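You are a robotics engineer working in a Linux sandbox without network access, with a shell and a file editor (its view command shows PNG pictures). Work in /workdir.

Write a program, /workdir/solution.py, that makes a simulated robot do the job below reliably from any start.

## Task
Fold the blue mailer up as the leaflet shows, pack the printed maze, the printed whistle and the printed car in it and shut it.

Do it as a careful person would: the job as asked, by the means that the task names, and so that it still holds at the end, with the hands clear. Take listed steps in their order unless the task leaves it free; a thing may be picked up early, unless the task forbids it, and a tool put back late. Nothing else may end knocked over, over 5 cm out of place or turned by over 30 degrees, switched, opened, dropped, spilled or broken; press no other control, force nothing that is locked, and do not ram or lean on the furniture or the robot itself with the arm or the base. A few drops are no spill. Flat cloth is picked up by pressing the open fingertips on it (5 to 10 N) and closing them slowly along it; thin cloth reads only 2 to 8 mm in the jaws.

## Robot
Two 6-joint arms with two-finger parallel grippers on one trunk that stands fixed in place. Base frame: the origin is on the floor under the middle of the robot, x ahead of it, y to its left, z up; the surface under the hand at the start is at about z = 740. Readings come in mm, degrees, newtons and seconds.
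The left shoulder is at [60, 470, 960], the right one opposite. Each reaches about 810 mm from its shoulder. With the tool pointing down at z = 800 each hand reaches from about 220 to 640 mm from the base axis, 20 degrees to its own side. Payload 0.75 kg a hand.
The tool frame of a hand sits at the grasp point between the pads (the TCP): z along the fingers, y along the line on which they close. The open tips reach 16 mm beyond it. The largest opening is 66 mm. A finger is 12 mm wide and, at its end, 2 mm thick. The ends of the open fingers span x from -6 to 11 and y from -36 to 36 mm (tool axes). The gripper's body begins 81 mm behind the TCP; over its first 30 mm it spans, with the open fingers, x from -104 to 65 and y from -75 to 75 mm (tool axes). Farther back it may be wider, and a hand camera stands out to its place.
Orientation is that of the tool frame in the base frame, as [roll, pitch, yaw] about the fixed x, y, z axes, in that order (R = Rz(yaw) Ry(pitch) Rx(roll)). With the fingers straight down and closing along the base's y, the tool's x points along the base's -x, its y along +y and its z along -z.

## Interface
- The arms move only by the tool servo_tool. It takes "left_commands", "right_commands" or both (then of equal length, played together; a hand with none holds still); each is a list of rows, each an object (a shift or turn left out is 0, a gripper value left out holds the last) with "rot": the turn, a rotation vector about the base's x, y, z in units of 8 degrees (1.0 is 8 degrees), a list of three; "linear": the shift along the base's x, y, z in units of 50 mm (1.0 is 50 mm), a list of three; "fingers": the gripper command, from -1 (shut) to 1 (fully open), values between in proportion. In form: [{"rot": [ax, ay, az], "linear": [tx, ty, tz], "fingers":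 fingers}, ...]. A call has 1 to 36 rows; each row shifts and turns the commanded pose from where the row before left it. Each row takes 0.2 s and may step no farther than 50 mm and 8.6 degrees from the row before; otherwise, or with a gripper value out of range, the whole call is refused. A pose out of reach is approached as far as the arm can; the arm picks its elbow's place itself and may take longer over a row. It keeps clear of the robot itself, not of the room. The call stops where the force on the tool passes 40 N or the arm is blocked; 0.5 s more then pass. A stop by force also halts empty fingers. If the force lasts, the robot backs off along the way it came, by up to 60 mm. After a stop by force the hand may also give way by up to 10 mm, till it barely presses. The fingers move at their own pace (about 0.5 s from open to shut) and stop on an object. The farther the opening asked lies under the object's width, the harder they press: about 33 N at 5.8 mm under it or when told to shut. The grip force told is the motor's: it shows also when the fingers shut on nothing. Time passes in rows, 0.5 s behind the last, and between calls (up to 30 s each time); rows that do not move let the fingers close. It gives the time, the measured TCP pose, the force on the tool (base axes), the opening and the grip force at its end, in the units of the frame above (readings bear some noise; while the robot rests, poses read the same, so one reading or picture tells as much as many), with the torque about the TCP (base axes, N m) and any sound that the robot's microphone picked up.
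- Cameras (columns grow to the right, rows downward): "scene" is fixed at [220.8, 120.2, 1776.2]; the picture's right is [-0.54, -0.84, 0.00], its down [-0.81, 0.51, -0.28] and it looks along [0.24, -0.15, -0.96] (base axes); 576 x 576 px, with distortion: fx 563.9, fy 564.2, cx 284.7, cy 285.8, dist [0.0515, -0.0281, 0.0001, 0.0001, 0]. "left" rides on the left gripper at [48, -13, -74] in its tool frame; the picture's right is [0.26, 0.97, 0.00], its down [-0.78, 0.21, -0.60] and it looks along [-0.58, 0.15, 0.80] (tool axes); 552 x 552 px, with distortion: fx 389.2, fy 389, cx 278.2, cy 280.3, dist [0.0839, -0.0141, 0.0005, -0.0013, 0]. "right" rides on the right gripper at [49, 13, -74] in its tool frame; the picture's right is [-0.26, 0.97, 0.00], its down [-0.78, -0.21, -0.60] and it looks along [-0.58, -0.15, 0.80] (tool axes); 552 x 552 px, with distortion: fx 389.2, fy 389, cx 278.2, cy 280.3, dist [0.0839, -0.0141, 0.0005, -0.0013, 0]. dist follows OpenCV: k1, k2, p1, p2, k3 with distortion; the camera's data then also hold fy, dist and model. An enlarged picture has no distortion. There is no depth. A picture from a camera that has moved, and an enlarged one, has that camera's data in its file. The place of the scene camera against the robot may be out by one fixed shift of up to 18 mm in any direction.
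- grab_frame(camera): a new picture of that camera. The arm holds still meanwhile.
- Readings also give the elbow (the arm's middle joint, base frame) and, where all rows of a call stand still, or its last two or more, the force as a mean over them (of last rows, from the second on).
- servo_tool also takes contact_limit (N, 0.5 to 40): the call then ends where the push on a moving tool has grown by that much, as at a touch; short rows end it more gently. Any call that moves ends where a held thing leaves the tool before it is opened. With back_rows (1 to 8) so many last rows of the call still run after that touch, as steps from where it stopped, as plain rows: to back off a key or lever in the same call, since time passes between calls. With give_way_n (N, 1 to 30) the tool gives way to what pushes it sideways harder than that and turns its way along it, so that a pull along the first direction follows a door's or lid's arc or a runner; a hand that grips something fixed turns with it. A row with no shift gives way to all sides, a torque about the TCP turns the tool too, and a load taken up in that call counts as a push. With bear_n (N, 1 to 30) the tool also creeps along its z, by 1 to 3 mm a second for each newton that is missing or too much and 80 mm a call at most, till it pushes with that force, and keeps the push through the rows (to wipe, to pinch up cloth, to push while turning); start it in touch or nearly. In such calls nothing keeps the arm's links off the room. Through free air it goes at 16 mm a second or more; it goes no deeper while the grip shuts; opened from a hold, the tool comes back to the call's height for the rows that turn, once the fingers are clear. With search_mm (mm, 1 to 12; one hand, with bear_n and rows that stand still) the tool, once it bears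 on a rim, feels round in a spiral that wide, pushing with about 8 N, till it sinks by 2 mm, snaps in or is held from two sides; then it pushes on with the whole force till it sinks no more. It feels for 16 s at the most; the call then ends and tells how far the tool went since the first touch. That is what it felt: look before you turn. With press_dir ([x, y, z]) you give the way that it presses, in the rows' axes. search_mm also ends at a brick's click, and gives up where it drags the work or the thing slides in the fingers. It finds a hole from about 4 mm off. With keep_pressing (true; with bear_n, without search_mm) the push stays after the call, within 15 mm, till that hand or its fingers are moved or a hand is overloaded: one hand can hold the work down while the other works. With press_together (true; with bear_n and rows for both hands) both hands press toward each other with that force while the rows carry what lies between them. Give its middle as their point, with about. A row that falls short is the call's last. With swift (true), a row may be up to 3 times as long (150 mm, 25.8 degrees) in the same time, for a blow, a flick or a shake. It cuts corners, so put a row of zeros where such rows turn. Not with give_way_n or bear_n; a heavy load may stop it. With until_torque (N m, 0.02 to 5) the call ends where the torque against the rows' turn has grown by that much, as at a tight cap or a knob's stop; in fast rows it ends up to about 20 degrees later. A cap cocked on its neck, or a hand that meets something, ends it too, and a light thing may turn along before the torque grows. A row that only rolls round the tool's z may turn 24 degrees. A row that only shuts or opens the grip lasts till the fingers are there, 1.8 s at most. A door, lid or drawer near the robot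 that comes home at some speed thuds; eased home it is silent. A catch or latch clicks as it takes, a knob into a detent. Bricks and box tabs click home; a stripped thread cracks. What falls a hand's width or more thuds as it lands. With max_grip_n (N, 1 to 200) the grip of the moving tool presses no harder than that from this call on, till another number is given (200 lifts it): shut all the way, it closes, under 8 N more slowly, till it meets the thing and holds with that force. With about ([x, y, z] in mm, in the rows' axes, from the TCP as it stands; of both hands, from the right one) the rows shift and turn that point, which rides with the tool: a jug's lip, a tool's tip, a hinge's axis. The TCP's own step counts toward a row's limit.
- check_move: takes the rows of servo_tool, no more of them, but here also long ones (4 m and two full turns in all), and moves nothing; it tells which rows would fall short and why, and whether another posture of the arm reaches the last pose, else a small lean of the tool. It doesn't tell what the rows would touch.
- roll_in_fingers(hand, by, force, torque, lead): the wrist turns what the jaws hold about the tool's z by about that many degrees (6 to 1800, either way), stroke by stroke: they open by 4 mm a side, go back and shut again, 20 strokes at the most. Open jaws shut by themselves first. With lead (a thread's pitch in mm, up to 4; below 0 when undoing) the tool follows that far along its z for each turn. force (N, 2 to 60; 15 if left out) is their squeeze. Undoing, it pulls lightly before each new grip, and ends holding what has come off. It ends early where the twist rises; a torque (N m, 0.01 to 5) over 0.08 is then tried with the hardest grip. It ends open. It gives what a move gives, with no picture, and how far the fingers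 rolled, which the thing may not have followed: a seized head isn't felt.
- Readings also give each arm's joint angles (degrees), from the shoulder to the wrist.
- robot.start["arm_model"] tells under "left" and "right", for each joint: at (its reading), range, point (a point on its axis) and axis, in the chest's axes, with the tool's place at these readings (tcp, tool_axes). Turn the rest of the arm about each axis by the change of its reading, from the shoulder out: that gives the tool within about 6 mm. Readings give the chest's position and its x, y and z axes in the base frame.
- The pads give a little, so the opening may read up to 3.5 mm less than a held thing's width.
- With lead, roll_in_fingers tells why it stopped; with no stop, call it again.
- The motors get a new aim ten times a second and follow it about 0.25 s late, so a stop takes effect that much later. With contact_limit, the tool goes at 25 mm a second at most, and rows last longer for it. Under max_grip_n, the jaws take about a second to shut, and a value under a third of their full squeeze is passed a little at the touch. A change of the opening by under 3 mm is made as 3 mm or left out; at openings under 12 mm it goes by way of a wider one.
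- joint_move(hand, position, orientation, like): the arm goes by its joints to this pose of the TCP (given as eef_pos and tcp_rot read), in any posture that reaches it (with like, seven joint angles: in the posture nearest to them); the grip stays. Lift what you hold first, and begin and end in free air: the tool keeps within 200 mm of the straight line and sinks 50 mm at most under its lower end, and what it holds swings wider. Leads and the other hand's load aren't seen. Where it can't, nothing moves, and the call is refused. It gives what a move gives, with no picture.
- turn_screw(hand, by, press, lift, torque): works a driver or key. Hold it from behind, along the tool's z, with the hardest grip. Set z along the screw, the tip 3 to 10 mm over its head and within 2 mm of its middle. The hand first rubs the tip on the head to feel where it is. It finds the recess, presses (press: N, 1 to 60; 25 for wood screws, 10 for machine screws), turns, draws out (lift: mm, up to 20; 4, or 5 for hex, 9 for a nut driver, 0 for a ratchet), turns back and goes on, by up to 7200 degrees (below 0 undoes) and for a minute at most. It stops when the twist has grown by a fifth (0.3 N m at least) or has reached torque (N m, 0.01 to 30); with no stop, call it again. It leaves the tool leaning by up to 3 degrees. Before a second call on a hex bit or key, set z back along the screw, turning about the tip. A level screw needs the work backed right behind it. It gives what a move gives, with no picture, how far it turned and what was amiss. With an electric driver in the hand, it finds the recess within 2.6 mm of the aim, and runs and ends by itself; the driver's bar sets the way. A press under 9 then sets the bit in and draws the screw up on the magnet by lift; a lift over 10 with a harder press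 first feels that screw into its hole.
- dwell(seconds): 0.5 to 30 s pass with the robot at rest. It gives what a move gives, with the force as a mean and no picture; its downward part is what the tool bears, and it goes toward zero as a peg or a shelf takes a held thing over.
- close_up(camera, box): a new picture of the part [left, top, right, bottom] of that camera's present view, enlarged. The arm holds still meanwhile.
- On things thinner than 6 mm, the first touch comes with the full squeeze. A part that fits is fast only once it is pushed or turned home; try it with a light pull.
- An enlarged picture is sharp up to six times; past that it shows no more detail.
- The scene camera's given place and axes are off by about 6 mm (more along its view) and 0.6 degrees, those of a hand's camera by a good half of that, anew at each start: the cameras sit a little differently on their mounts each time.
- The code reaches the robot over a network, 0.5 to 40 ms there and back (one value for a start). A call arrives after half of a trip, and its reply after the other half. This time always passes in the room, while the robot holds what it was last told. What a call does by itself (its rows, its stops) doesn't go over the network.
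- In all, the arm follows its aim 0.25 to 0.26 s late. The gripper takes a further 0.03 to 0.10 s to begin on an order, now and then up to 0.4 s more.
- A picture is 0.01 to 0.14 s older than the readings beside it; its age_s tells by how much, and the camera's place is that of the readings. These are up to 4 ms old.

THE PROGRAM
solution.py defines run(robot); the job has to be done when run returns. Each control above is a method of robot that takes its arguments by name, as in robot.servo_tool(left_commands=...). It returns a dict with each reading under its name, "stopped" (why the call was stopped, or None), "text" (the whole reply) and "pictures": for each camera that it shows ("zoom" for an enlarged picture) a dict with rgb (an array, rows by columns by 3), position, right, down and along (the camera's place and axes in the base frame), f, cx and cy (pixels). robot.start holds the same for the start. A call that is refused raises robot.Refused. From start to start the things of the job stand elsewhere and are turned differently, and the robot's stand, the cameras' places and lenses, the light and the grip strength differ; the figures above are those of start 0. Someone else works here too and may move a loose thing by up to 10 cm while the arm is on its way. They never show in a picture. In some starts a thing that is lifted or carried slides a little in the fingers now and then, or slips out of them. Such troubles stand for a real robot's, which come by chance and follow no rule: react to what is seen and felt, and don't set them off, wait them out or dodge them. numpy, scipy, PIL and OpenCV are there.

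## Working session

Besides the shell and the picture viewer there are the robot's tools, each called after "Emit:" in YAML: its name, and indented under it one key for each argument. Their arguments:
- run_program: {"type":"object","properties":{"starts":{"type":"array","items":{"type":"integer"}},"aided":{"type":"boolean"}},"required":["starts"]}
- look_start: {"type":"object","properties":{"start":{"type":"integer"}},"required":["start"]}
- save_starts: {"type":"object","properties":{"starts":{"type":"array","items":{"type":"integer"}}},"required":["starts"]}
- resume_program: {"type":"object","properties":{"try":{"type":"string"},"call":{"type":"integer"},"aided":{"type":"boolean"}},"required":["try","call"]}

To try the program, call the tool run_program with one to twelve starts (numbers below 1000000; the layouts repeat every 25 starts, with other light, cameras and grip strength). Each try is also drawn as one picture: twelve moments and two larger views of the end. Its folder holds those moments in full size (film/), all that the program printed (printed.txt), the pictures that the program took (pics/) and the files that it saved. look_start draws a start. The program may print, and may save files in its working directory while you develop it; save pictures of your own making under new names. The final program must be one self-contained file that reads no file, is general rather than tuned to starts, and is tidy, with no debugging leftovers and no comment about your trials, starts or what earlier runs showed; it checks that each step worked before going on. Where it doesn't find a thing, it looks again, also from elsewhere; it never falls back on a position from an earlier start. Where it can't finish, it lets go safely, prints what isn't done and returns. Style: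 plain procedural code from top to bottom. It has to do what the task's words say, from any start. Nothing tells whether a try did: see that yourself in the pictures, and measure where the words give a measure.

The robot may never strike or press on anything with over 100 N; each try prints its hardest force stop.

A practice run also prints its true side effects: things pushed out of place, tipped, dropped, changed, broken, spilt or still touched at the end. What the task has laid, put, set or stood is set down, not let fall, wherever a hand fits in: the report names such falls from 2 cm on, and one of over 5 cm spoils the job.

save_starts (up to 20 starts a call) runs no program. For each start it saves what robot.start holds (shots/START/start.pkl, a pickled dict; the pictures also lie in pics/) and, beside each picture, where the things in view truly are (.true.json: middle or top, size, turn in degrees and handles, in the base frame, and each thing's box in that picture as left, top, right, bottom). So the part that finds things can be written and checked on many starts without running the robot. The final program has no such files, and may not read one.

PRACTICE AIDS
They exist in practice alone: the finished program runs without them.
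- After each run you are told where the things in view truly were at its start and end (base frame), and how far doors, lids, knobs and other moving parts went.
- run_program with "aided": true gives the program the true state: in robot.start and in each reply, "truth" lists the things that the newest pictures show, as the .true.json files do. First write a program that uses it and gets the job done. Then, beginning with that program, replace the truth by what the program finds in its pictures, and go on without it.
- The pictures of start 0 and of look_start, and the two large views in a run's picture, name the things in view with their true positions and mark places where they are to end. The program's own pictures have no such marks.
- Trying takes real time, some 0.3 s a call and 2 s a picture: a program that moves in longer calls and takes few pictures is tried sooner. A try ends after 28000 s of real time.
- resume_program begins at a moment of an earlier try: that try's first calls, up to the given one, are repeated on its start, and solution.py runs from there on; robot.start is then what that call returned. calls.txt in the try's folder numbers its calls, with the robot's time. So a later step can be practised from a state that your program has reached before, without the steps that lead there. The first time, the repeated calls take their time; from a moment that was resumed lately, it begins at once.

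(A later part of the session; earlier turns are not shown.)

View /workdir/view/a.png

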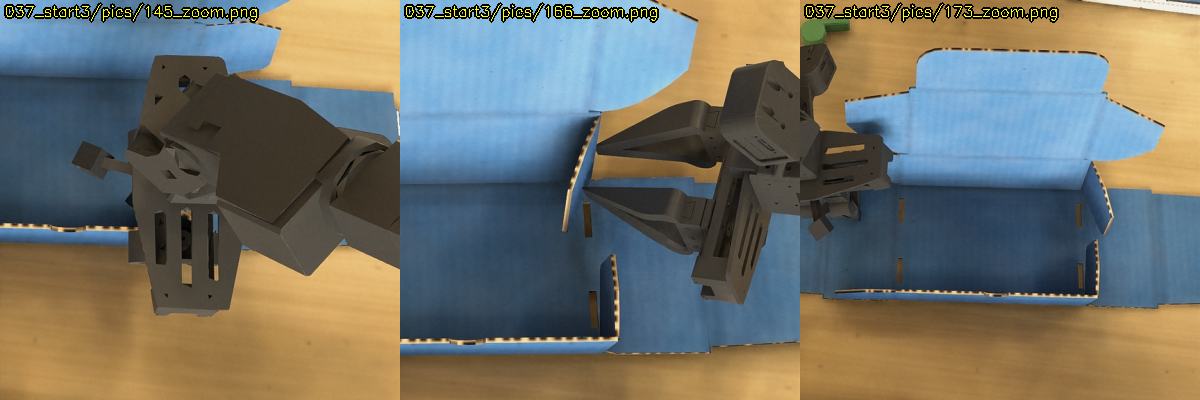

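```bash
cd /workdir; ls; ls exp tools; wc -l *.py exp/*.py
```

```text
__pycache__
arm.py
cal_3.pkl
cal_6.pkl
coll.py
dev.py
exp
head.py
kin.py
lib0.py
mk.sh
model.py
pics
res.sh
runs
shots
solution.py
start0
tools
view
exp:
e1.py
e10.py
e11.py
e12.py
e13.py
e14.py
e15.py
e16.py
e17.py
e2.py
e3.py
e4.py
e5.py
e6.py
e7.py
e8.py
e9.py
s1.py
s2.py
s3.py

tools:
cal.py
cal2.py
cal3.py
cen.py
geo.py
lay.py
mont.py
rd.py
rect.py
toolview.py
trk.py
trk2.py
trk3.py
trk4.py
trk5.py
   38 arm.py
   38 coll.py
  144 dev.py
    6 head.py
   16 kin.py
   45 lib0.py
   93 model.py
  138 solution.py
   31 exp/e1.py
   18 exp/e10.py
   14 exp/e11.py
   13 exp/e12.py
    5 exp/e13.py
    4 exp/e14.py
    6 exp/e15.py
   10 exp/e16.py
    4 exp/e17.py
   23 exp/e2.py
   20 exp/e3.py
   14 exp/e4.py
   17 exp/e5.py
   15 exp/e6.py
   23 exp/e7.py
   28 exp/e8.py
   27 exp/e9.py
   20 exp/s1.py
   44 exp/s2.py
  128 exp/s3.py
  982 total
```

```bash
cd /workdir; cat dev.py; cat head.py; cat mk.sh res.sh
```

```text
import sys,pickle,json,os
import numpy as np
from arm import *
from coll import clear
np.set_printoptions(precision=1,suppress=True,linewidth=220)
S={};OUT=[None]
class Abort(Exception): pass
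def say(*a):
    if OUT[0] is None: OUT[0]=open('out.txt','w')
    print(*a,file=OUT[0],flush=True)
def read_pose(h):
    o=S['o'];return hom(Rot.from_euler('xyz',o[h+'_tcp_rot'],degrees=True).as_matrix(),o[h+'_eef_pos'])
def joints(h): return ik(h,read_pose(h),np.array(S['o'][h+'_joint angles'])[[0,1,3,4,5,6]])
TIPT=hom(np.eye(3),[0,0,TIP])
def tip(h): return fk(h,joints(h)+S['cal'][h][:6])@TIPT
def begin(robot,start=None,resume=None):
    if resume:
        d,n=resume;L=pickle.load(open(f'/workdir/runs/{d}/log.pkl','rb'));S.update([l for l in L if l['n']==n][0]['state'])
        S.update(robot=robot,log=[],n=n);return
    S.update(robot=robot,o=robot.start,log=[],n=0,scene={k:v for k,v in robot.start['pictures']['scene'].items() if k!='rgb'},truth={})
    S['cal']=pickle.load(open(f'/workdir/cal_{start}.pkl','rb'));S['cmd']={h:read_pose(h) for h in SIDE};S['goal']={h:tip(h) for h in SIDE};note(robot.start)
    for k in ('dir','q','push','bias'): S[k]={h:np.zeros(6) for h in SIDE}
def note(o):
    for t in o.get('truth',[]): S['truth'][t['name']]=dict(t,n=S['n'])
def snap():
    import copy
    return copy.deepcopy({k:({a:b for a,b in v.items() if a not in('pictures','truth')} if k=='o' else v) for k,v in S.items() if k not in('robot','log')})
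def call(name,after=None,**k):
    o=getattr(S['robot'],name)(**k);S['n']+=1;note(o)
    if 'left_eef_pos' in o: S['o']=o
    if after: after(o)
    S['log'].append(dict(n=S['n'],name=name,k=k,read={a:b for a,b in S['o'].items() if a not in('pictures','truth')},state=snap()))
    return o
def save(): pickle.dump(S['log'],open('log.pkl','wb'))
CEN={'front':(-91.5,0),'back':(91.5,0),'lid':(181.4,0),'tuck':(267.6,0),'floor':(0,0)}
for n,s in (('L',1),('R',-1)):
    for a,c in (('outer',(0,126)),('top',(0,161.8)),('inner',(0,197)),('earF',(-90.2,116.2)),('earB',(90.2,116.2)),('wing',(182,106.3))): CEN[a+n]=(c[0],c[1]*s)
def box():
    T=S['truth'];t=T['blue mailer'];F=panel_frames(np.eye(4),ang())
    N=[(a,b) for a,b in [(' '+a,b) for a,b in SHORT.items()]+[('','floor')] if 'blue mailer'+a in T and T['blue mailer'+a]['n']==t['n'] and b not in('lid','tuck','wingL','wingR')]
    P=np.array([app(F[b],[*CEN[b],0])[:2] for a,b in N]);Q=np.array([T['blue mailer'+a]['centre'][:2] for a,b in N])
    p,q=P-P.mean(0),Q-Q.mean(0);a=np.arctan2((p[:,0]*q[:,1]-p[:,1]*q[:,0]).sum(),(p*q).sum())
    if len(N)<5: return box_frame(*t['centre'][:2],t['yaw']+90,740)
    return box_frame(*(Q.mean(0)-rz(np.degrees(a))[:2,:2]@P.mean(0)),np.degrees(a),740)
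SHORT={'front wall':'front','back wall':'back','lid':'lid','tuck flap':'tuck'}
for n,s in (('left','L'),('right','R')):
    for a,b in (('outer wall','outer'),('wall top','top'),('inner wall','inner'),('front ear','earF'),('back ear','earB'),('lid wing','wing')): SHORT[n+' '+a]=b+s
def angles(fresh=False): return {b:int(S['truth']['blue mailer '+a]['now']) for a,b in SHORT.items() if 'blue mailer '+a in S['truth'] and (not fresh or S['truth']['blue mailer '+a]['n']==S['n'])}
def blend(A,B,t): return hom(rotv(Rot.from_matrix(B[:3,:3]@A[:3,:3].T).as_rotvec()*t)@A[:3,:3],A[:3,3]+t*(B[:3,3]-A[:3,3]))
def gap(A,B): return np.linalg.norm(A[:3,3]-B[:3,3]),np.degrees(Rot.from_matrix(B[:3,:3]@A[:3,:3].T).magnitude())
def dense(A,way,step,turn=6):
    out=[]
    for B in way:
        d,a=gap(A,B);n=max(1,int(np.ceil(max(d/step,a/turn)-1e-6)));out+=[blend(A,B,(i+1)/n) for i in range(n)];A=B
    return out
def sync(h,T):
    q=ik(h,T@np.linalg.inv(TIPT),joints(h))-S['cal'][h][:6];N=fk(h,q)
    def after(o):
        S['cmd'][h]=N;S['goal'][h]=tip(h);S['dir'][h]=np.zeros(6);S['q'][h]=joints(h)+S['cal'][h][:6];S['push'][h]=np.zeros(3)
    return call('joint_move',after,hand=h,position=N[:3,3].tolist(),orientation=Rot.from_matrix(N[:3,:3]).as_euler('xyz',degrees=True).tolist(),like=np.insert(q,2,0).tolist())
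def ikp(h,T): return ik(h,T@np.linalg.inv(TIPT),None)
def jdense(h,way,step,turn):
    out=[];q=S['q'][h]
    for T in way:
        r=ikp(h,T);P=[fk(h,q+t*(r-q))@TIPT for t in np.linspace(0,1,13)];g=np.array([gap(a,b) for a,b in zip(P,P[1:])]).max(0)*12
        n=max(1,int(np.ceil(max(g[0]/step,g[1]/turn,abs(r-q).max()/9))));out+=[fk(h,q+(i+1)/n*(r-q))@TIPT for i in range(n)];q=r
    return out
def move(left=None,right=None,step=25,fl=None,fr=None,turn=5,pl=None,pr=None,learn=False,joint=False,**k):
    W={h:jdense(h,w,30,6) if joint else dense(S['goal'][h],w,step,turn) for h,w in (('left',left),('right',right)) if w is not None};F={'left':fl,'right':fr};PU={'left':pl,'right':pr}
    n=max(len(w) for w in W.values())
    for h in W: W[h]+=[W[h][-1]]*(n-len(W[h]))
    for i in range(0,n,36):
        R={};C={};bad={};FR=panel_frames(box()@shift(z=1.5),ang())
        for m in range(i,min(i+36,n)):
            if m%2==0 or m==n-1:
                Q={g:ikp(g,W[g][m]) if g in W else joints(g)+S['cal'][g][:6] for g in SIDE}
                for h in W:
                    wd=lambda g:S['o'][g+'_width'] if F[g] is None or callable(F[g]) or m<2 else 33*(F[g]+1)
                    for a,b in clear(h,Q[h],wd(h),Q[other(h)],wd(other(h)),FR).items(): bad[h[0]+'.'+a]=min(b,bad.get(h[0]+'.'+a,99))
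        if bad: say('  close',S['n']+1,' '.join('%s=%.0f'%kv for kv in bad.items()))
        if any(b<4 and ('other' in a or 'trunk' in a or 'table' in a) for a,b in bad.items()): raise Abort()
        for h in W:
            q0=S['q'][h];c=S['cmd'][h];R[h+'_commands']=[];d=S['dir'][h].copy()
            for m,T in enumerate(W[h][i:i+36]):
                q=ikp(h,T)
                if gap(fk(h,q)@TIPT,T)[0]>1 or (q<LIMITS[:,0]).any() or (q>LIMITS[:,1]).any(): say('UNREACHABLE',h,T[:3,3],q);raise Abort()
                if abs(q[4])<12: say('near singular',h,q);raise Abort()
                d=np.clip(d+(q-q0)/0.08,-1,1);q0=q
                f=np.zeros(3) if PU[h] is None else np.array(PU[h](T) if callable(PU[h]) else PU[h],float)
                N=fk(h,q-S['cal'][h][:6]+PLAY*d+SAG*gravity(h,q)+S['bias'][h]+jacobian(h,q)[0]@f/KP)
                dd,aa=gap(c,N)
                if dd>49 or aa>8.4: N=blend(c,N,min(49/(dd+1e-9),8.4/(aa+1e-9)))
                r=dict(linear=((N[:3,3]-c[:3,3])/50).tolist(),rot=(np.degrees(Rot.from_matrix(N[:3,:3]@c[:3,:3].T).as_rotvec())/8).tolist())
                if F[h] is not None: r['fingers']=float(F[h](i+m,n) if callable(F[h]) else F[h])
                R[h+'_commands'].append(r);c=N
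            C[h]=(c,T,d,q0,f)
        def after(o):
            for h in W:
                S['cmd'][h],S['goal'][h],S['dir'][h],S['q'][h],S['push'][h]=C[h]
                if o['stopped']: S['cmd'][h],S['goal'][h],S['q'][h]=read_pose(h),tip(h),joints(h)+S['cal'][h][:6]
                elif learn: S['bias'][h]=S['bias'][h]+0.7*(S['q'][h]-joints(h)-S['cal'][h][:6])
        o=call('servo_tool',after,**R,**k)
        if o['stopped']:
            say('STOP',o['stopped'])
            if 'contact_limit' not in k: raise Abort()
            break
    return o
def home(fl=-1,fr=-1):
    for h,s in SIDE.items(): sync(h,hom(frame([0,0,-1],[-1,0,0]),[350,250*s,950]))
    move([S['goal']['left']],[S['goal']['right']],fl=fl,fr=fr)
def pose(p,z,x,B=None):
    return (box() if B is None else B)@hom(frame(z,x),p)
def show(tag,h,B=None):
    o=S['o'];Bi=np.linalg.inv(box() if B is None else B);T=Bi@tip(h);G=Bi@S['goal'][h];t=S['truth']['blue mailer']
    snd=[l for l in o['text'].split('\n') if 'sound' in l or 'heard' in l]
    I=lambda v:','.join('%.0f'%a for a in v);old=S.setdefault('shown',{});new=dict(angles(True),box=I(t['centre']+[t['yaw']+90,t['tilt']]))
    say(S['n'],tag,h[0],'e',I(T[:3,3]-G[:3,3]),'F',I(Bi[:3,:3]@o[h+'_ft_force']),'w%.0f'%o[h+'_width'],' '.join(f'{a}={b}' for a,b in new.items() if (b!=old.get(a) if a=='box' else abs(b-old.get(a,0))>1) and not old.update({a:b})),*snd)
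def zoom(P=None,half=190):
    if P is None: P=app(box(),[30,0,40])
    cam=S['scene'];c=project(cam,cam_pose(cam),P);r=half*cam['f']/np.linalg.norm(np.array(P)-cam['position'])
    c=np.clip(c,r,575-r)
    return call('close_up',camera='scene',box=[int(c[0]-r),int(c[1]-r),int(c[0]+r),int(c[1]+r)])
def look(h): return call('grab_frame',camera=h)
def sd(a): return np.sin(np.radians(a))
def cd(a): return np.cos(np.radians(a))
def ang(): return {b:S['truth']['blue mailer '+a]['now'] for a,b in SHORT.items() if 'blue mailer '+a in S['truth']}
def pan(name,a,B=None):
    return panel_frames((box() if B is None else B)@hom(np.eye(3),[0,0,1.5]),a)[name]
def shift(x=0,y=0,z=0): return hom(np.eye(3),[x,y,z])
def lower(T,w=66): return T@shift(y=np.sign(T[2,1])*w/2)

def go1(h,way,f=None,p=None,**k): return move(**{h:way,'f'+h[0]:f,'p'+h[0]:p},**k)
def wait(t): return call('dwell',seconds=t)
def up(T,d): return shift(z=d)@T
def back(T,d): return T@shift(z=-d)
def other(h): return 'left' if h=='right' else 'right'
def lean(h,t,fwd=0): return rotv([0,np.radians(fwd),0])@[0,-SIDE[h]*sd(t),-cd(t)]
def hold(h,T,force=16):
    go1(h,[up(T,70)],f=-1,joint=True);go1(h,[up(T,12)],step=15);go1(h,[up(T,2)],step=4);go1(h,[up(T,2)],p=[0,0,-force])
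def unhold(h,d=70):
    go1(h,[up(S['goal'][h],10)],step=5);go1(h,[up(S['goal'][h],d)])

def fly(h,T,f=None): return go1(h,[T],f=f,joint=True)
def park(h,f=None): return fly(h,hom(frame([0,0,-1],[-1,0,0]),[380,330*SIDE[h],930]),f)
import sys;sys.path.insert(0,'/workdir')
from dev import *
def run(robot):
    try: go(robot)
    except Abort: zoom()
    finally: save()
#!/bin/bash
cat "$@" > /workdir/solution.py
#!/bin/bash
cd /workdir; d=$(ls -d runs/* | tail -1); echo $d; cat $d/out.txt | cut -c1-${W:-230} | tail -${N:-80}
f=$(ls $d/pics/*.png | grep -v '/000_' | tail -${P:-12}); [ -n "$f" ] && python3 tools/mont.py view/a.png ${C:-4} ${Z:-420} $f
```

```bash
cd /workdir; cat exp/s3.py; cat exp/e17.py
```

```text
Z=np.array([0,0,1.]);V=np.array([0,1.,0]);U=np.array([1.,0,0])
def drag(goal,pts):
    B=box();G=box_frame(*goal,740)
    P=lambda B,h,z:pose([*pts[h],z],lean(h,20),[-1,0,0],B)
    move(*[[P(B,h,70)] for h in SIDE],fl=-1,fr=-1,joint=True);move(*[[P(B,h,12)] for h in SIDE],step=15);move(*[[P(B,h,2)] for h in SIDE],step=4)
    f=[0,0,-6];move(*[[P(B,h,2)] for h in SIDE],pl=f,pr=f)
    F={h:f+5*unit(P(G,h,2)[:3,3]-P(B,h,2)[:3,3]) for h in SIDE}
    move(*[[P(blend(B,G,t),h,2) for t in np.linspace(0,1,9)[1:]] for h in SIDE],pl=F['left'],pr=F['right'],step=8);show('drag','right')
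    move(*[[P(G,h,10),P(G,h,70)] for h in SIDE],step=12)
def pry(h,root,d,L,top,N=7,x=(-1,0,0),t=15,dwell=5):
    B=box();d=np.array([*d,0.]);root=np.array([*root,0.]);R=B[:3,:3]
    e=lambda a:d*cd(a)+Z*sd(a)
    P=lambda r,a=0,z=.5:lower(pose(root+r*e(a)+Z*z,-d*sd(t)-Z*cd(t),x,B))
    fly(h,P(L+8,0,70),1);go1(h,[P(L+7,0,8)],step=12);go1(h,[P(L+7,0,1)],step=3);go1(h,[P(L-2)],step=2)
    go1(h,[P(L-2)],p=R@(-d*N/2));go1(h,[P(L-2)],p=R@(-d*N));show('in',h)
    A=np.linspace(0,top,4)
    for a0,a1 in zip(A,A[1:]):
        go1(h,[P(L-2,a) for a in np.linspace(a0,a1,5)[1:]],step=4,p=R@(-e((a0+a1)/2)*N));show('up',h)
    wait(dwell);show('waited',h)
    go1(h,[P(L,top)],step=8);go1(h,[P(L+15,top)],step=8);show('off',h)
def jaw(p,z,n,xhint,B,w=66):
    z=unit(z);y=unit(n-z*(n@z));x=np.cross(y,z)
    if x@xhint<0: x=-x
    return pose(np.array(p)+y*w/2,z,x,B)
def lidpose(B):
    er=lambda a:U*cd(a)+Z*sd(a);n=lambda a:Z*cd(a)-U*sd(a)
    return lambda a,v,e=25,dn=0,r=130:jaw([59,v,1.5]+r*er(a)+(dn-2)*n(a),V*cd(e)-Z*sd(e),n(min(a,100)),-er(min(a,100)),B)
def back1():
    h='right';B=box();P=lidpose(B)
    fly(h,P(0,-165,33,50),1);go1(h,[P(0,-160,33,10)],step=12);go1(h,[P(0,-135,33,8),P(0,-115,33,7)],step=4);show('under',h)
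    go1(h,[P(4,-105,33),P(8,-95,33,-3),P(14,-85,28,-6)],step=4);show('lift',h)
    go1(h,[P(a,-75) for a in np.linspace(14,90,16)[1:]],step=10);show('arc',h);wait(20)
    go1(h,[P(a,-75) for a in (75,60,45)],step=12);go1(h,[P(43,-180)],step=15);show('off',h)
def back2():
    h='right';B=box();P=lidpose(B);a0=ang()['back']
    fly(h,up(P(a0-8,-190),60),1);go1(h,[P(a0-8,-180)],step=15);go1(h,[P(a0-8,-70)],step=12);show('under',h)
    for a0,a1 in ((a0-8,100),(100,147)):
        go1(h,[P(a,-65,r=np.interp(a,[50,100],[130,88])) for a in np.linspace(a0,a1,12)[1:]],step=12);show('arc',h)
    wait(30);wait(20)
    go1(h,[P(a,-65,r=88) for a in (130,115,100,88,76)],step=12);go1(h,[P(76,-190,r=88)],step=15);show('off',h)
def wallpose(root,d,L,x,t0=10,t1=25,lap=14):
    B=box();d=np.array([*d,0.]);root=np.array([*root,1.5])
    e=lambda a:d*cd(a)+Z*sd(a);n=lambda a:Z*cd(a)-d*sd(a)
    def P(a,out=0,dz=0):
        t=np.interp(a,[30,100],[t0,t1]);w=d*sd(t+6)+Z*cd(t+6)
        k=w if a<84-t else e(a)
        p=root+L*e(a)-1.5*n(a)-lap*k+out*d+dz*Z;p[2]=max(p[2],6)
        return lower(pose(p,-d*sd(t)-Z*cd(t),x,B))
    return P,lambda a,f=2.5:B[:3,:3]@n(a)*f
def arc(h,P,F,A,tag='arc',step=6):
    for a,b in zip(A,A[1:]): go1(h,[P(c) for c in np.linspace(a,b,int(abs(b-a)/5)+2)[1:]],step=step,p=None if F is None else F((a+b)/2));show(tag,h)
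def pry2(h,root,d,L,top,N=7,x=(-1,0,0),t=15,H=25,c=.5,dwell=3,quiet=False):
    B=box();d=np.array([*d,0.]);root=np.array([*root,0.]);R=B[:3,:3];g=other(h);G=S['goal'][g]
    e=lambda a:d*cd(a)+Z*sd(a)
    P=lambda r,a=0,z=.5:lower(pose(root+r*e(a)+Z*z,-d*sd(t)-Z*cd(t),x,B))
    fly(h,P(L+8,0,50),1);go1(h,[P(L+7,0,8)],step=12);go1(h,[P(L+7,0,1)],step=3);go1(h,[P(L-2)],step=2)
    for k in (.5,1): move(**{h:[P(L-2)],g:[G],'p'+h[0]:R@(-d*N*k),'p'+g[0]:R@(d*N*k*c-Z*H)})
    show('in N=%g H=%g c=%g t=%g'%(N,H,c,t),h)
    A=np.linspace(0,top,5)
    for a0,a1 in zip(A,A[1:]):
        go1(h,[P(L-2,a) for a in np.linspace(a0,a1,5)[1:]],step=4,p=R@(-e((a0+a1)/2)*N));show('up',h)
    wait(dwell)
    move(**{h:[P(L,top)],g:[G],'p'+g[0]:-Z*H},step=8);go1(h,[P(L+15,top)],step=8);show('off',h)
def ear(h,e,top=142,dwell=20,el=33,z=19,r=42):
    s=SIDE[h];B=box();name='ear'+('B' if e>0 else 'F')+h[0].upper();w='back' if e>0 else 'front'
    def P(a,out=0):
        az=np.interp(a,[0,60,140],[20,5,-15]);hinge=np.array([e*(59+z*cd(ang0)),s*89.8,z]);rad=np.array([-e*sd(a),s*cd(a),0]);n=np.array([e*cd(a),s*sd(a),0])
        return pose(hinge+r*rad+(4+out)*n,[-e*sd(az)*cd(el),-s*cd(az)*cd(el),-sd(el)],-Z,B)
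    ang0=ang()[w]
    fly(h,up(back(P(0,14),70),20),-1);go1(h,[P(0,14)],step=12)
    A=[0,50,top]
    for a,b in zip(A,A[1:]):
        go1(h,[P(c) for c in np.linspace(a,b,6)[1:]],step=6);show('ear%d'%b,h)
        pass
    wait(dwell);go1(h,[P(a) for a in np.linspace(top,.5*top,5)],step=8);go1(h,[back(P(.5*top),60)],step=15);show('off',h)
def front_ear(h,top=142,dwell=20,z=14,r=42,w=24):
    s=SIDE[h];B=box();a0=ang()['front']
    rad=lambda a:np.array([sd(a),s*cd(a),0]);n=lambda a:np.array([-cd(a),s*sd(a),0])
    def P(a,out=0):
        b=min(a,115);return pose(np.array([-59-z*cd(a0),s*89.8,z])+r*rad(a)+(2+out)*n(a)-w/2*n(b),-Z,rad(b),B)
    fly(h,up(P(0,10),75),w/33-1);go1(h,[P(0,10)],step=12)
    arc(h,P,None,[0,50,top],'earF')
    wait(dwell);arc(h,P,None,[top,.5*top]);go1(h,[up(P(.5*top),75)],step=15);show('off',h)
def side1(h):
    s=SIDE[h];B=box();d=s*V;root=np.array([-10,s*93.2,1.5])
    e=lambda a:d*cd(a)+Z*sd(a);n=lambda a:Z*cd(a)-d*sd(a)
    T=lambda p,el,w=66:pose(p+w/2*n(el),-e(el),-U,B)
    Q=lambda w,z,el=35:T(np.array([-10,s*(93.2+w),z]),el)
    go1(h,[Q(160,30,50)],step=10);go1(h,[Q(155,12)],step=8);go1(h,[Q(142,7),Q(125,6),Q(95,8)],step=4);show('under',h);zoom(app(B,[0,s*150,0]),150)
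    go1(h,[Q(80,10),Q(68,14),Q(58,18)],step=4);show('lift',h)
    P=lambda a:T(root+57*e(a)-2.5*n(a),np.interp(a,[18,90],[35,50]))
    arc(h,P,lambda a:B[:3,:3]@n(a)*2,[20,45,70,90]);zoom(app(B,[0,s*90,40]),150)
    wait(15);arc(h,P,None,[90,48]);go1(h,[back(P(48),90)],step=15);show('off',h)
def side2(h):
    s=SIDE[h];B=box();d=s*V
    def P(w,z,t,width): return pose(np.array([-6,s*(93.2+w),z])+width/2*(d*cd(t)-Z*sd(t)),-d*sd(t)-Z*cd(t),U+d*np.clip(w/200,0,.35),B)
    fly(h,P(105,130,8,66),1);go1(h,[P(100,88,10,66)],step=12)
    go1(h,[P(78,86,12,66),P(50,92,12,66),P(25,100,12,66),P(0,104,12,66)],step=6);show('up',h)
    C=lambda g,r:(-3-r*sd(g)-1.5*cd(g)*0,66.7+r*cd(g))
    for G in ((15,30,45),(60,75,90),):
        go1(h,[P(*C(g,38+g/9),12-g/22,66) for g in G],step=6);show('curl',h)
    zoom(app(B,[0,s*90,40]),150)
    for g,width in ((105,56),(120,50),(135,42),(150,32),(162,23),(172,16)):
        w,z=C(g,48);go1(h,[P(w-2,z,8 if g<160 else 3,width)],step=4,f=width/33-1);show('pinch%d'%g,h)
    zoom(app(B,[0,s*90,40]),150)
    T=pose([-6,s*90,16],-Z,U,B);go1(h,[T],step=3);go1(h,[T]*4,f=-1);show('shut',h);wait(2)
    go1(h,[T]*3,f=0);show('open',h)

def nip(h,e,dwell=30):
    s=SIDE[h];B=box()
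    if e<0: z,x,zt,uo=[sd(4),0,-cd(4)],-s*V,30,-62.5
    else: z,x,zt,uo=[sd(12)*cd(25),-s*cd(12)*cd(25),-sd(25)],-Z,36,63
    def P(v,w):
        R=frame(z,x);y=R[:,1]*np.sign(R[0,1])*-e;return pose(np.array([uo,s*v,zt])+y*w/2,z,x,B)
    fly(h,back(P(150,40),70),40/33-1);go1(h,[P(150,40)],step=12)
    go1(h,[P(100,40)],step=6);show('nip',h);go1(h,[P(68,40)],step=4);show('nip',h)
    for v,w in ((62,34),(60,28)): go1(h,[P(v,w)]*2,f=w/33-1);show('nip',h)
    zoom(app(B,[e*40,s*80,40]),130);wait(dwell)
    go1(h,[P(68,40)],f=40/33-1);go1(h,[P(120,40)],step=6);go1(h,[back(P(120,40),70)],step=15);show('off',h)
def front():
    h='right'
    hold('left',pose([-20,28,0],lean('left',35),[0,-1,0]),25)
    pry2('right',(-59,-35),(-1,0),65,42,8,(0,1,0),9,25,.5)
    P,F=wallpose((-59,-40),(-1,0),65,(0,1,0),10,15);a0=ang()['front']
    go1(h,[P(a0,12)],step=8);arc(h,P,F,[a0,50,90]);arc(h,P,None,[90,33])
    unhold('left',110);hold('left',pose([25,130,0],lean('left',25),[-1,0,0]),24)
    P,F=wallpose((-59,-20),(-1,0),65,(-.35,1,0));go1(h,[P(33,6)],step=6);arc(h,P,F,[33,70,105,145])
    wait(30);wait(20);arc(h,P,None,[145,76]);go1(h,[up(P(74),50)],step=12);show('off',h);park(h,-1)
def go(robot):
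    begin(robot,resume=('026_start3',52));h='right'
    back2();unhold('left');go1(h,[up(S['goal'][h],60)]);park(h);front()
    front_ear(h,100,5);nip(h,-1);park(h,-1);ear(h,1,100,5,z=14,el=36);nip(h,1);park(h);zoom()
```

```bash
cd /workdir; cat model.py arm.py coll.py
```

```text
import numpy as np, cv2
from scipy.spatial.transform import Rotation as Rot
from scipy.optimize import least_squares
from scipy.ndimage import map_coordinates
def mirror(poly,su,sv):
    p=np.array(poly,float)*[su,sv];return p if su*sv>0 else p[::-1]
def sym(half):
    return np.array(list(half)+[(u,-v) for u,v in half[::-1]],float)
def ccw(p):
    p=np.array(p,float);q=np.roll(p,-1,0)
    return p if (p[:,0]*q[:,1]-p[:,1]*q[:,0]).sum()>0 else p[::-1]
EAR=[(62.2,89.8),(62.2,141.5),(66,145.5),(106.5,145.5),(120.5,120.5),(122.8,89.8)]
WING=[(126.7,82.2),(128.5,90),(139,109),(149,120),(166,132),(176,138.7),(213.5,138.7),(233,82.2)]
PANELS={'floor':(None,(0,0),(1,0),ccw(sym([(-59,93.2),(59,93.2)]))),
 'front':('floor',(-59,0),(0,1),ccw(sym([(-59,89.8),(-124,89.8),(-124,11),(-116.2,7.8),(-113,1)]))),
 'back':('floor',(59,0),(0,-1),ccw(sym([(59,89.8),(124,89.8)]))),
 'lid':('back',(124,0),(0,-1),ccw(sym([(124,82.2),(238.6,82.2)]))),
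 'tuck':('lid',(238.6,0),(0,-1),ccw(sym([(238.6,78),(277,78),(288,75),(296,67),(299,56)])))}
for n,s in (('L',1),('R',-1)):
    PANELS['outer'+n]=('floor',(0,93.2*s),(s,0),ccw(mirror([(-60.6,93.2),(60.6,93.2),(60.6,158.4),(-60.6,158.4)],1,s)))
    PANELS['top'+n]=('outer'+n,(0,158.4*s),(s,0),ccw(mirror([(-56.6,158.4),(56.6,158.4),(56.6,164.9),(-56.6,164.9)],1,s)))
    PANELS['inner'+n]=('top'+n,(0,164.9*s),(s,0),ccw(mirror([(-56.5,164.9),(56.5,164.9),(53.5,229.3),(-53.5,229.3)],1,s)))
    PANELS['earF'+n]=('front',(0,89.8*s),(s,0),ccw(mirror(EAR,-1,s)))
    PANELS['earB'+n]=('back',(0,89.8*s),(s,0),ccw(mirror(EAR,1,s)))
    PANELS['wing'+n]=('lid',(0,82.2*s),(s,0),ccw(mirror(WING,1,s)))
def rotv(v): return Rot.from_rotvec(v).as_matrix()
def hom(R,p):
    T=np.eye(4);T[:3,:3]=R;T[:3,3]=p;return T
def app(T,P): return np.asarray(P,float)@T[:3,:3].T+T[:3,3]
def box_frame(x,y,a,z=741.5): return hom(rotv([0,0,np.radians(a)]),[x,y,z])
def panel_frames(B,ang):
    T={}
    for n,(par,p,ax,poly) in PANELS.items():
        if par is None: T[n]=B;continue
        R=rotv(np.array([ax[0],ax[1],0.])*np.radians(ang.get(n,0)));p=np.array([p[0],p[1],0.])
        T[n]=T[par]@hom(R,p-R@p)
    return T
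def inside(poly,P):
    a=poly[None];b=np.roll(poly,-1,0)[None];x=P[:,None,0];y=P[:,None,1]
    c=(a[...,1]>y)!=(b[...,1]>y)
    xi=a[...,0]+(y-a[...,1])*(b[...,0]-a[...,0])/(b[...,1]-a[...,1]+1e-12)
    return (c&(x<xi)).sum(1)%2==1
def flat_outline(step=4):
    P=[];N=[]
    for n,(_,_,_,poly) in PANELS.items():
        for a,b in zip(poly,np.roll(poly,-1,0)):
            L=np.linalg.norm(b-a);t=(b-a)/L;k=int(L/step)
            for s in (np.arange(k)+.5)/max(k,1):
                P.append(a+s*(b-a));N.append([t[1],-t[0]])
    P=np.array(P);N=np.array(N);ok=np.ones(len(P),bool)
    for n,(_,_,_,poly) in PANELS.items():
        for d in (1,4,8): ok&=~inside(poly,P+d*N)
    ok&=~((abs(P[:,1])>228)&(abs(abs(P[:,0])-32)<14))
    return np.c_[P[ok],np.full(ok.sum(),1.5)],np.c_[N[ok],np.zeros(ok.sum())]
def cam_pose(cam): return hom(np.stack([cam['right'],cam['down'],cam['along']],1),cam['position'])
def project(cam,T,P):
    d=(np.asarray(P,float)-T[:3,3])@T[:3,:3];z=np.maximum(d[...,2],1);x=d[...,0]/z;y=d[...,1]/z
    if 'dist' in cam:
        k1,k2,p1,p2,k3=cam['dist'];r=np.minimum(x*x+y*y,2);g=1+k1*r+k2*r*r+k3*r**3
        x,y=x*g+2*p1*x*y+p2*(r+2*x*x),y*g+p1*(r+2*y*y)+2*p2*x*y
    return np.stack([cam['f']*x+cam['cx'],cam.get('fy',cam['f'])*y+cam['cy']],-1)
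def blueness(rgb):
    im=cv2.GaussianBlur(rgb.astype(np.float32),(0,0),0.8);return (im[...,2]-im[...,0])/(im[...,2]+im[...,0]+20)
def sample(m,q): return map_coordinates(m,[q[...,1],q[...,0]],order=1,cval=0)
def find_edges(bl,q,n,reach):
    s=np.arange(-reach-8,reach+8.01,0.5);v=sample(bl,q[:,None]+s[None,:,None]*n[:,None])
    thr=0.08
    cross=(v[:,:-1]>thr)&(v[:,1:]<=thr)
    ins=np.roll(v,6,1)[:,:-1]>0.13
    out=np.min([np.roll(v,-k,1)[:,:-1] for k in (6,10,14)],0)<-0.14
    good=cross&ins&out&(abs(s[:-1])<=reach)
    i=np.argmin(np.where(good,abs(s[:-1]),1e9),1);r=np.arange(len(q))
    off=s[i]+0.5*(v[r,i]-thr)/(v[r,i]-v[r,i+1]+1e-9)
    return good[r,i],off
def nudge(T,x): return T@hom(rotv(np.radians(x[3:6])),x[:3])
def fit_camera(cam,T,B,reaches=(45,30,15,8,4,3)):
    P,N=flat_outline();P=app(B,P);N=N@B[:3,:3].T;bl=blueness(cam['rgb']);x=np.zeros(6)
    for reach in reaches:
        C=nudge(T,x);q=project(cam,C,P);t=project(cam,C,P+np.cross(N,[0,0,1]))-q;n=np.c_[t[:,1],-t[:,0]];n/=np.linalg.norm(n,axis=1)[:,None]+1e-9
        n*=np.sign(((project(cam,C,P+N)-q)*n).sum(1))[:,None]
        ok,off=find_edges(bl,q,n,reach);ok&=((P-C[:3,3])@C[:3,2]>30)
        m=q[ok]+off[ok,None]*n[ok]
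        f=lambda x:np.r_[((project(cam,nudge(T,x),P[ok])-m)*n[ok]).sum(1),x[:3]/20,x[3:]/6]
        r=least_squares(f,x,loss='cauchy',f_scale=max(reach/5,0.7));x=r.x
    return nudge(T,x),dict(P=P[ok],m=m,n=n[ok],res=r.fun[:-6],cov=np.linalg.inv(r.jac.T@r.jac))
def draw(cam,C,B,ang={},col=(0,255,255),im=None,z=1.5):
    if im is None: im=cam['rgb'][...,::-1].copy()
    for n,T in panel_frames(B,ang).items():
        poly=PANELS[n][3];d=np.concatenate([np.linspace(a,b,8) for a,b in zip(poly,np.roll(poly,-1,0))])
        W=app(T,np.c_[d,np.full(len(d),z)]);ok=(W-C[:3,3])@C[:3,2]>20;q=np.clip(project(cam,C,W),-3000,3000)
        for i in range(len(q)-1):
            if ok[i] and ok[i+1]: cv2.line(im,tuple((q[i]*8).astype(int)),tuple((q[i+1]*8).astype(int)),col,1,cv2.LINE_AA,3)
    return im
import numpy as np
from model import *
SIDE={'left':1,'right':-1}
UPPER,BEND,FORE,HAND,TIP=305.94,11.31,300.0,200.0,16.0
LIMITS=np.array([[-175,175],[-104,70],[2,178],[-175,175],[-105,126],[-175,175]],float)
def ry(a):
    c,s=np.cos(np.radians(a)),np.sin(np.radians(a));return np.array([[c,0,s],[0,1,0],[-s,0,c]])
def rz(a):
    c,s=np.cos(np.radians(a)),np.sin(np.radians(a));return np.array([[c,-s,0],[s,c,0],[0,0,1]])
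def unit(v):
    v=np.array(v,float);return v/np.linalg.norm(v)
def frame(z,x):
    z=unit(z);x=np.array(x,float);x=unit(x-z*(x@z));return np.stack([x,np.cross(z,x),z],1)
def fk(h,q,links=False):
    s=SIDE[h];A=rz(-s*q[0]);sh=np.array([60,470.*s,960])
    el=sh+(A@ry(q[1]+BEND))[:,2]*UPPER;F=A@ry(q[1]+q[2]);wr=el+F[:,2]*FORE
    R=F@rz(-s*q[3])@ry(q[4])@rz(-s*q[5]);T=hom(R,wr+R[:,2]*HAND)
    return (T,el,wr) if links else T
def ik(h,T,near):
    s=SIDE[h];w=T[:3,3]-T[:3,2]*HAND-[60,470.*s,960];r=np.hypot(w[0],w[1]);d=np.hypot(r,w[2])
    az=np.degrees(np.arctan2(w[1],w[0]));d=min(d,UPPER+FORE-0.5)
    a=np.degrees(np.arccos((UPPER**2+d*d-FORE**2)/(2*UPPER*d)));b=np.degrees(np.arccos((FORE**2+d*d-UPPER**2)/(2*FORE*d)))
    e=np.degrees(np.arctan2(r,w[2]));q2=e-a-BEND;q3=e+b-q2
    M=(rz(az)@ry(q2+q3)).T@T[:3,:3];out=[]
    for k in (1,-1):
        q5=k*np.degrees(np.arccos(np.clip(M[2,2],-1,1)));q4=np.degrees(np.arctan2(k*M[1,2],k*M[0,2]));q6=np.degrees(np.arctan2(k*M[2,1],-k*M[2,0]))
        out.append(np.array([-s*az,q2,q3,-s*q4,q5,-s*q6]))
    if near is None: return out[0]
    return min(out,key=lambda q:abs(q-near).sum())
def jacobian(h,q,along=TIP):
    s=SIDE[h];T,el,wr=fk(h,q,True);A=rz(-s*q[0]);F=A@ry(q[1]+q[2]);sh=np.array([60,470.*s,960])
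    axes=np.array([[0,0,-s],A[:,1],A[:,1],-s*F[:,2],(F@rz(-s*q[3]))[:,1],-s*T[:3,2]])
    return np.cross(axes,T[:3,3]+along*T[:3,2]-np.array([sh,sh,el,wr,wr,wr]))/1000,axes
def gravity(h,q):
    T,el,wr=fk(h,q,True);J,axes=jacobian(h,q,-90);sh=np.array([60,470.*SIDE[h],960])
    g=J[:,2].copy();g[1]+=np.cross(axes[1],el+wr/2+sh/2-2*sh)[2]/1000;g[2]+=np.cross(axes[2],(wr-el)/2)[2]/1000
    return 8.83*g
PLAY=np.array([.17,1.13,.55,.2,.3,.2]);SAG=np.array([0,.18,.08,.55,0,0]);KP=np.array([1.9,4.2,4.0,.6,1.3,.3])
import numpy as np
from scipy.spatial import cKDTree
from arm import *
def loft(secs,step=6):
    P=[]
    for a,b in zip(secs,secs[1:]):
        for t in np.linspace(0,1,int((b[0]-a[0])/step)+2):
            d,x0,x1,y0,y1=np.array(a)*(1-t)+np.array(b)*t
            X=np.linspace(x0,x1,int(abs(x1-x0)/step)+2);Y=np.linspace(y0,y1,int(abs(y1-y0)/step)+2)
            P+=[(x,y,-d) for i,x in enumerate(X) for j,y in enumerate(Y) if t in(0,1) or i in(0,len(X)-1) or j in(0,len(Y)-1)]
    return np.array(P)
FING=loft([(0,-5,6,0,2),(50,-24,15,5,24),(72,-32,25,7,26.5),(90,-25,20,5,27)],4)
def blk(d0,d1,*a): return loft([(d0,*a),(d1,*a)])
PARTS=dict(rail=blk(90,118,-22,18,-77,77),housing=np.r_[blk(110,157,-120,-65,-25,25),blk(118,150,-65,-22,-20,20)],body=blk(118,216,-30,28,-32,32))
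CUBE=np.r_[blk(84,110,37,61,-12,12),blk(98,108,18,37,-4,4)]
def parts(h,q,w):
    T,el,wr=fk(h,q,True);T=T@hom(np.eye(3),[0,0,TIP]);f=FING+[0,w/2,0]
    D={k:app(T,v) for k,v in dict(PARTS,cube=CUBE+[0,-13*SIDE[h],0],finger=np.r_[f,f*[1,-1,1]]).items()}
    z=unit(el-wr);R=frame(z,[0.1,0.2,1]);D['forearm']=app(hom(R,wr),[(30*np.cos(a),30*np.sin(a),l) for a in np.arange(0,6.28,.35) for l in range(-25,300,12)])
    return D
def poly_dist(poly,P):
    a=poly[None];e=np.roll(poly,-1,0)[None]-a;d=P[:,None,:2]-a;t=np.clip((d*e).sum(2)/(e*e).sum(2),0,1)
    r=np.linalg.norm(d-t[...,None]*e,axis=2).min(1)*~inside(poly,P);return np.hypot(r,P[:,2])-1.5
def clear(h,q,w,qo,wo,F,skip=()):
    D=parts(h,q,w);O=parts('left' if h=='right' else 'right',qo,wo);names=[k for k in O for _ in O[k]];tree=cKDTree(np.concatenate(list(O.values())));out={}
    for k,P in D.items():
        d,i=tree.query(P,distance_upper_bound=15);j=d.argmin()
        if d[j]<15: out[k+'/other.'+names[i[j]]]=d[j]
        t=np.hypot(np.maximum(P[:,0]-175,0),np.maximum(abs(P[:,2]-860)-30,0)).min()
        if t<12: out[k+'/trunk']=t
        if k!='finger':
            if P[:,2].min()<748: out[k+'/table']=P[:,2].min()-740
            for n,T in F.items():
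                Q=app(np.linalg.inv(T),P);Q=Q[abs(Q[:,2])<8]
                if len(Q) and n not in skip:
                    t=poly_dist(PANELS[n][3],Q).min()
                    if t<5: out[k+'/'+n]=t
    return out
```

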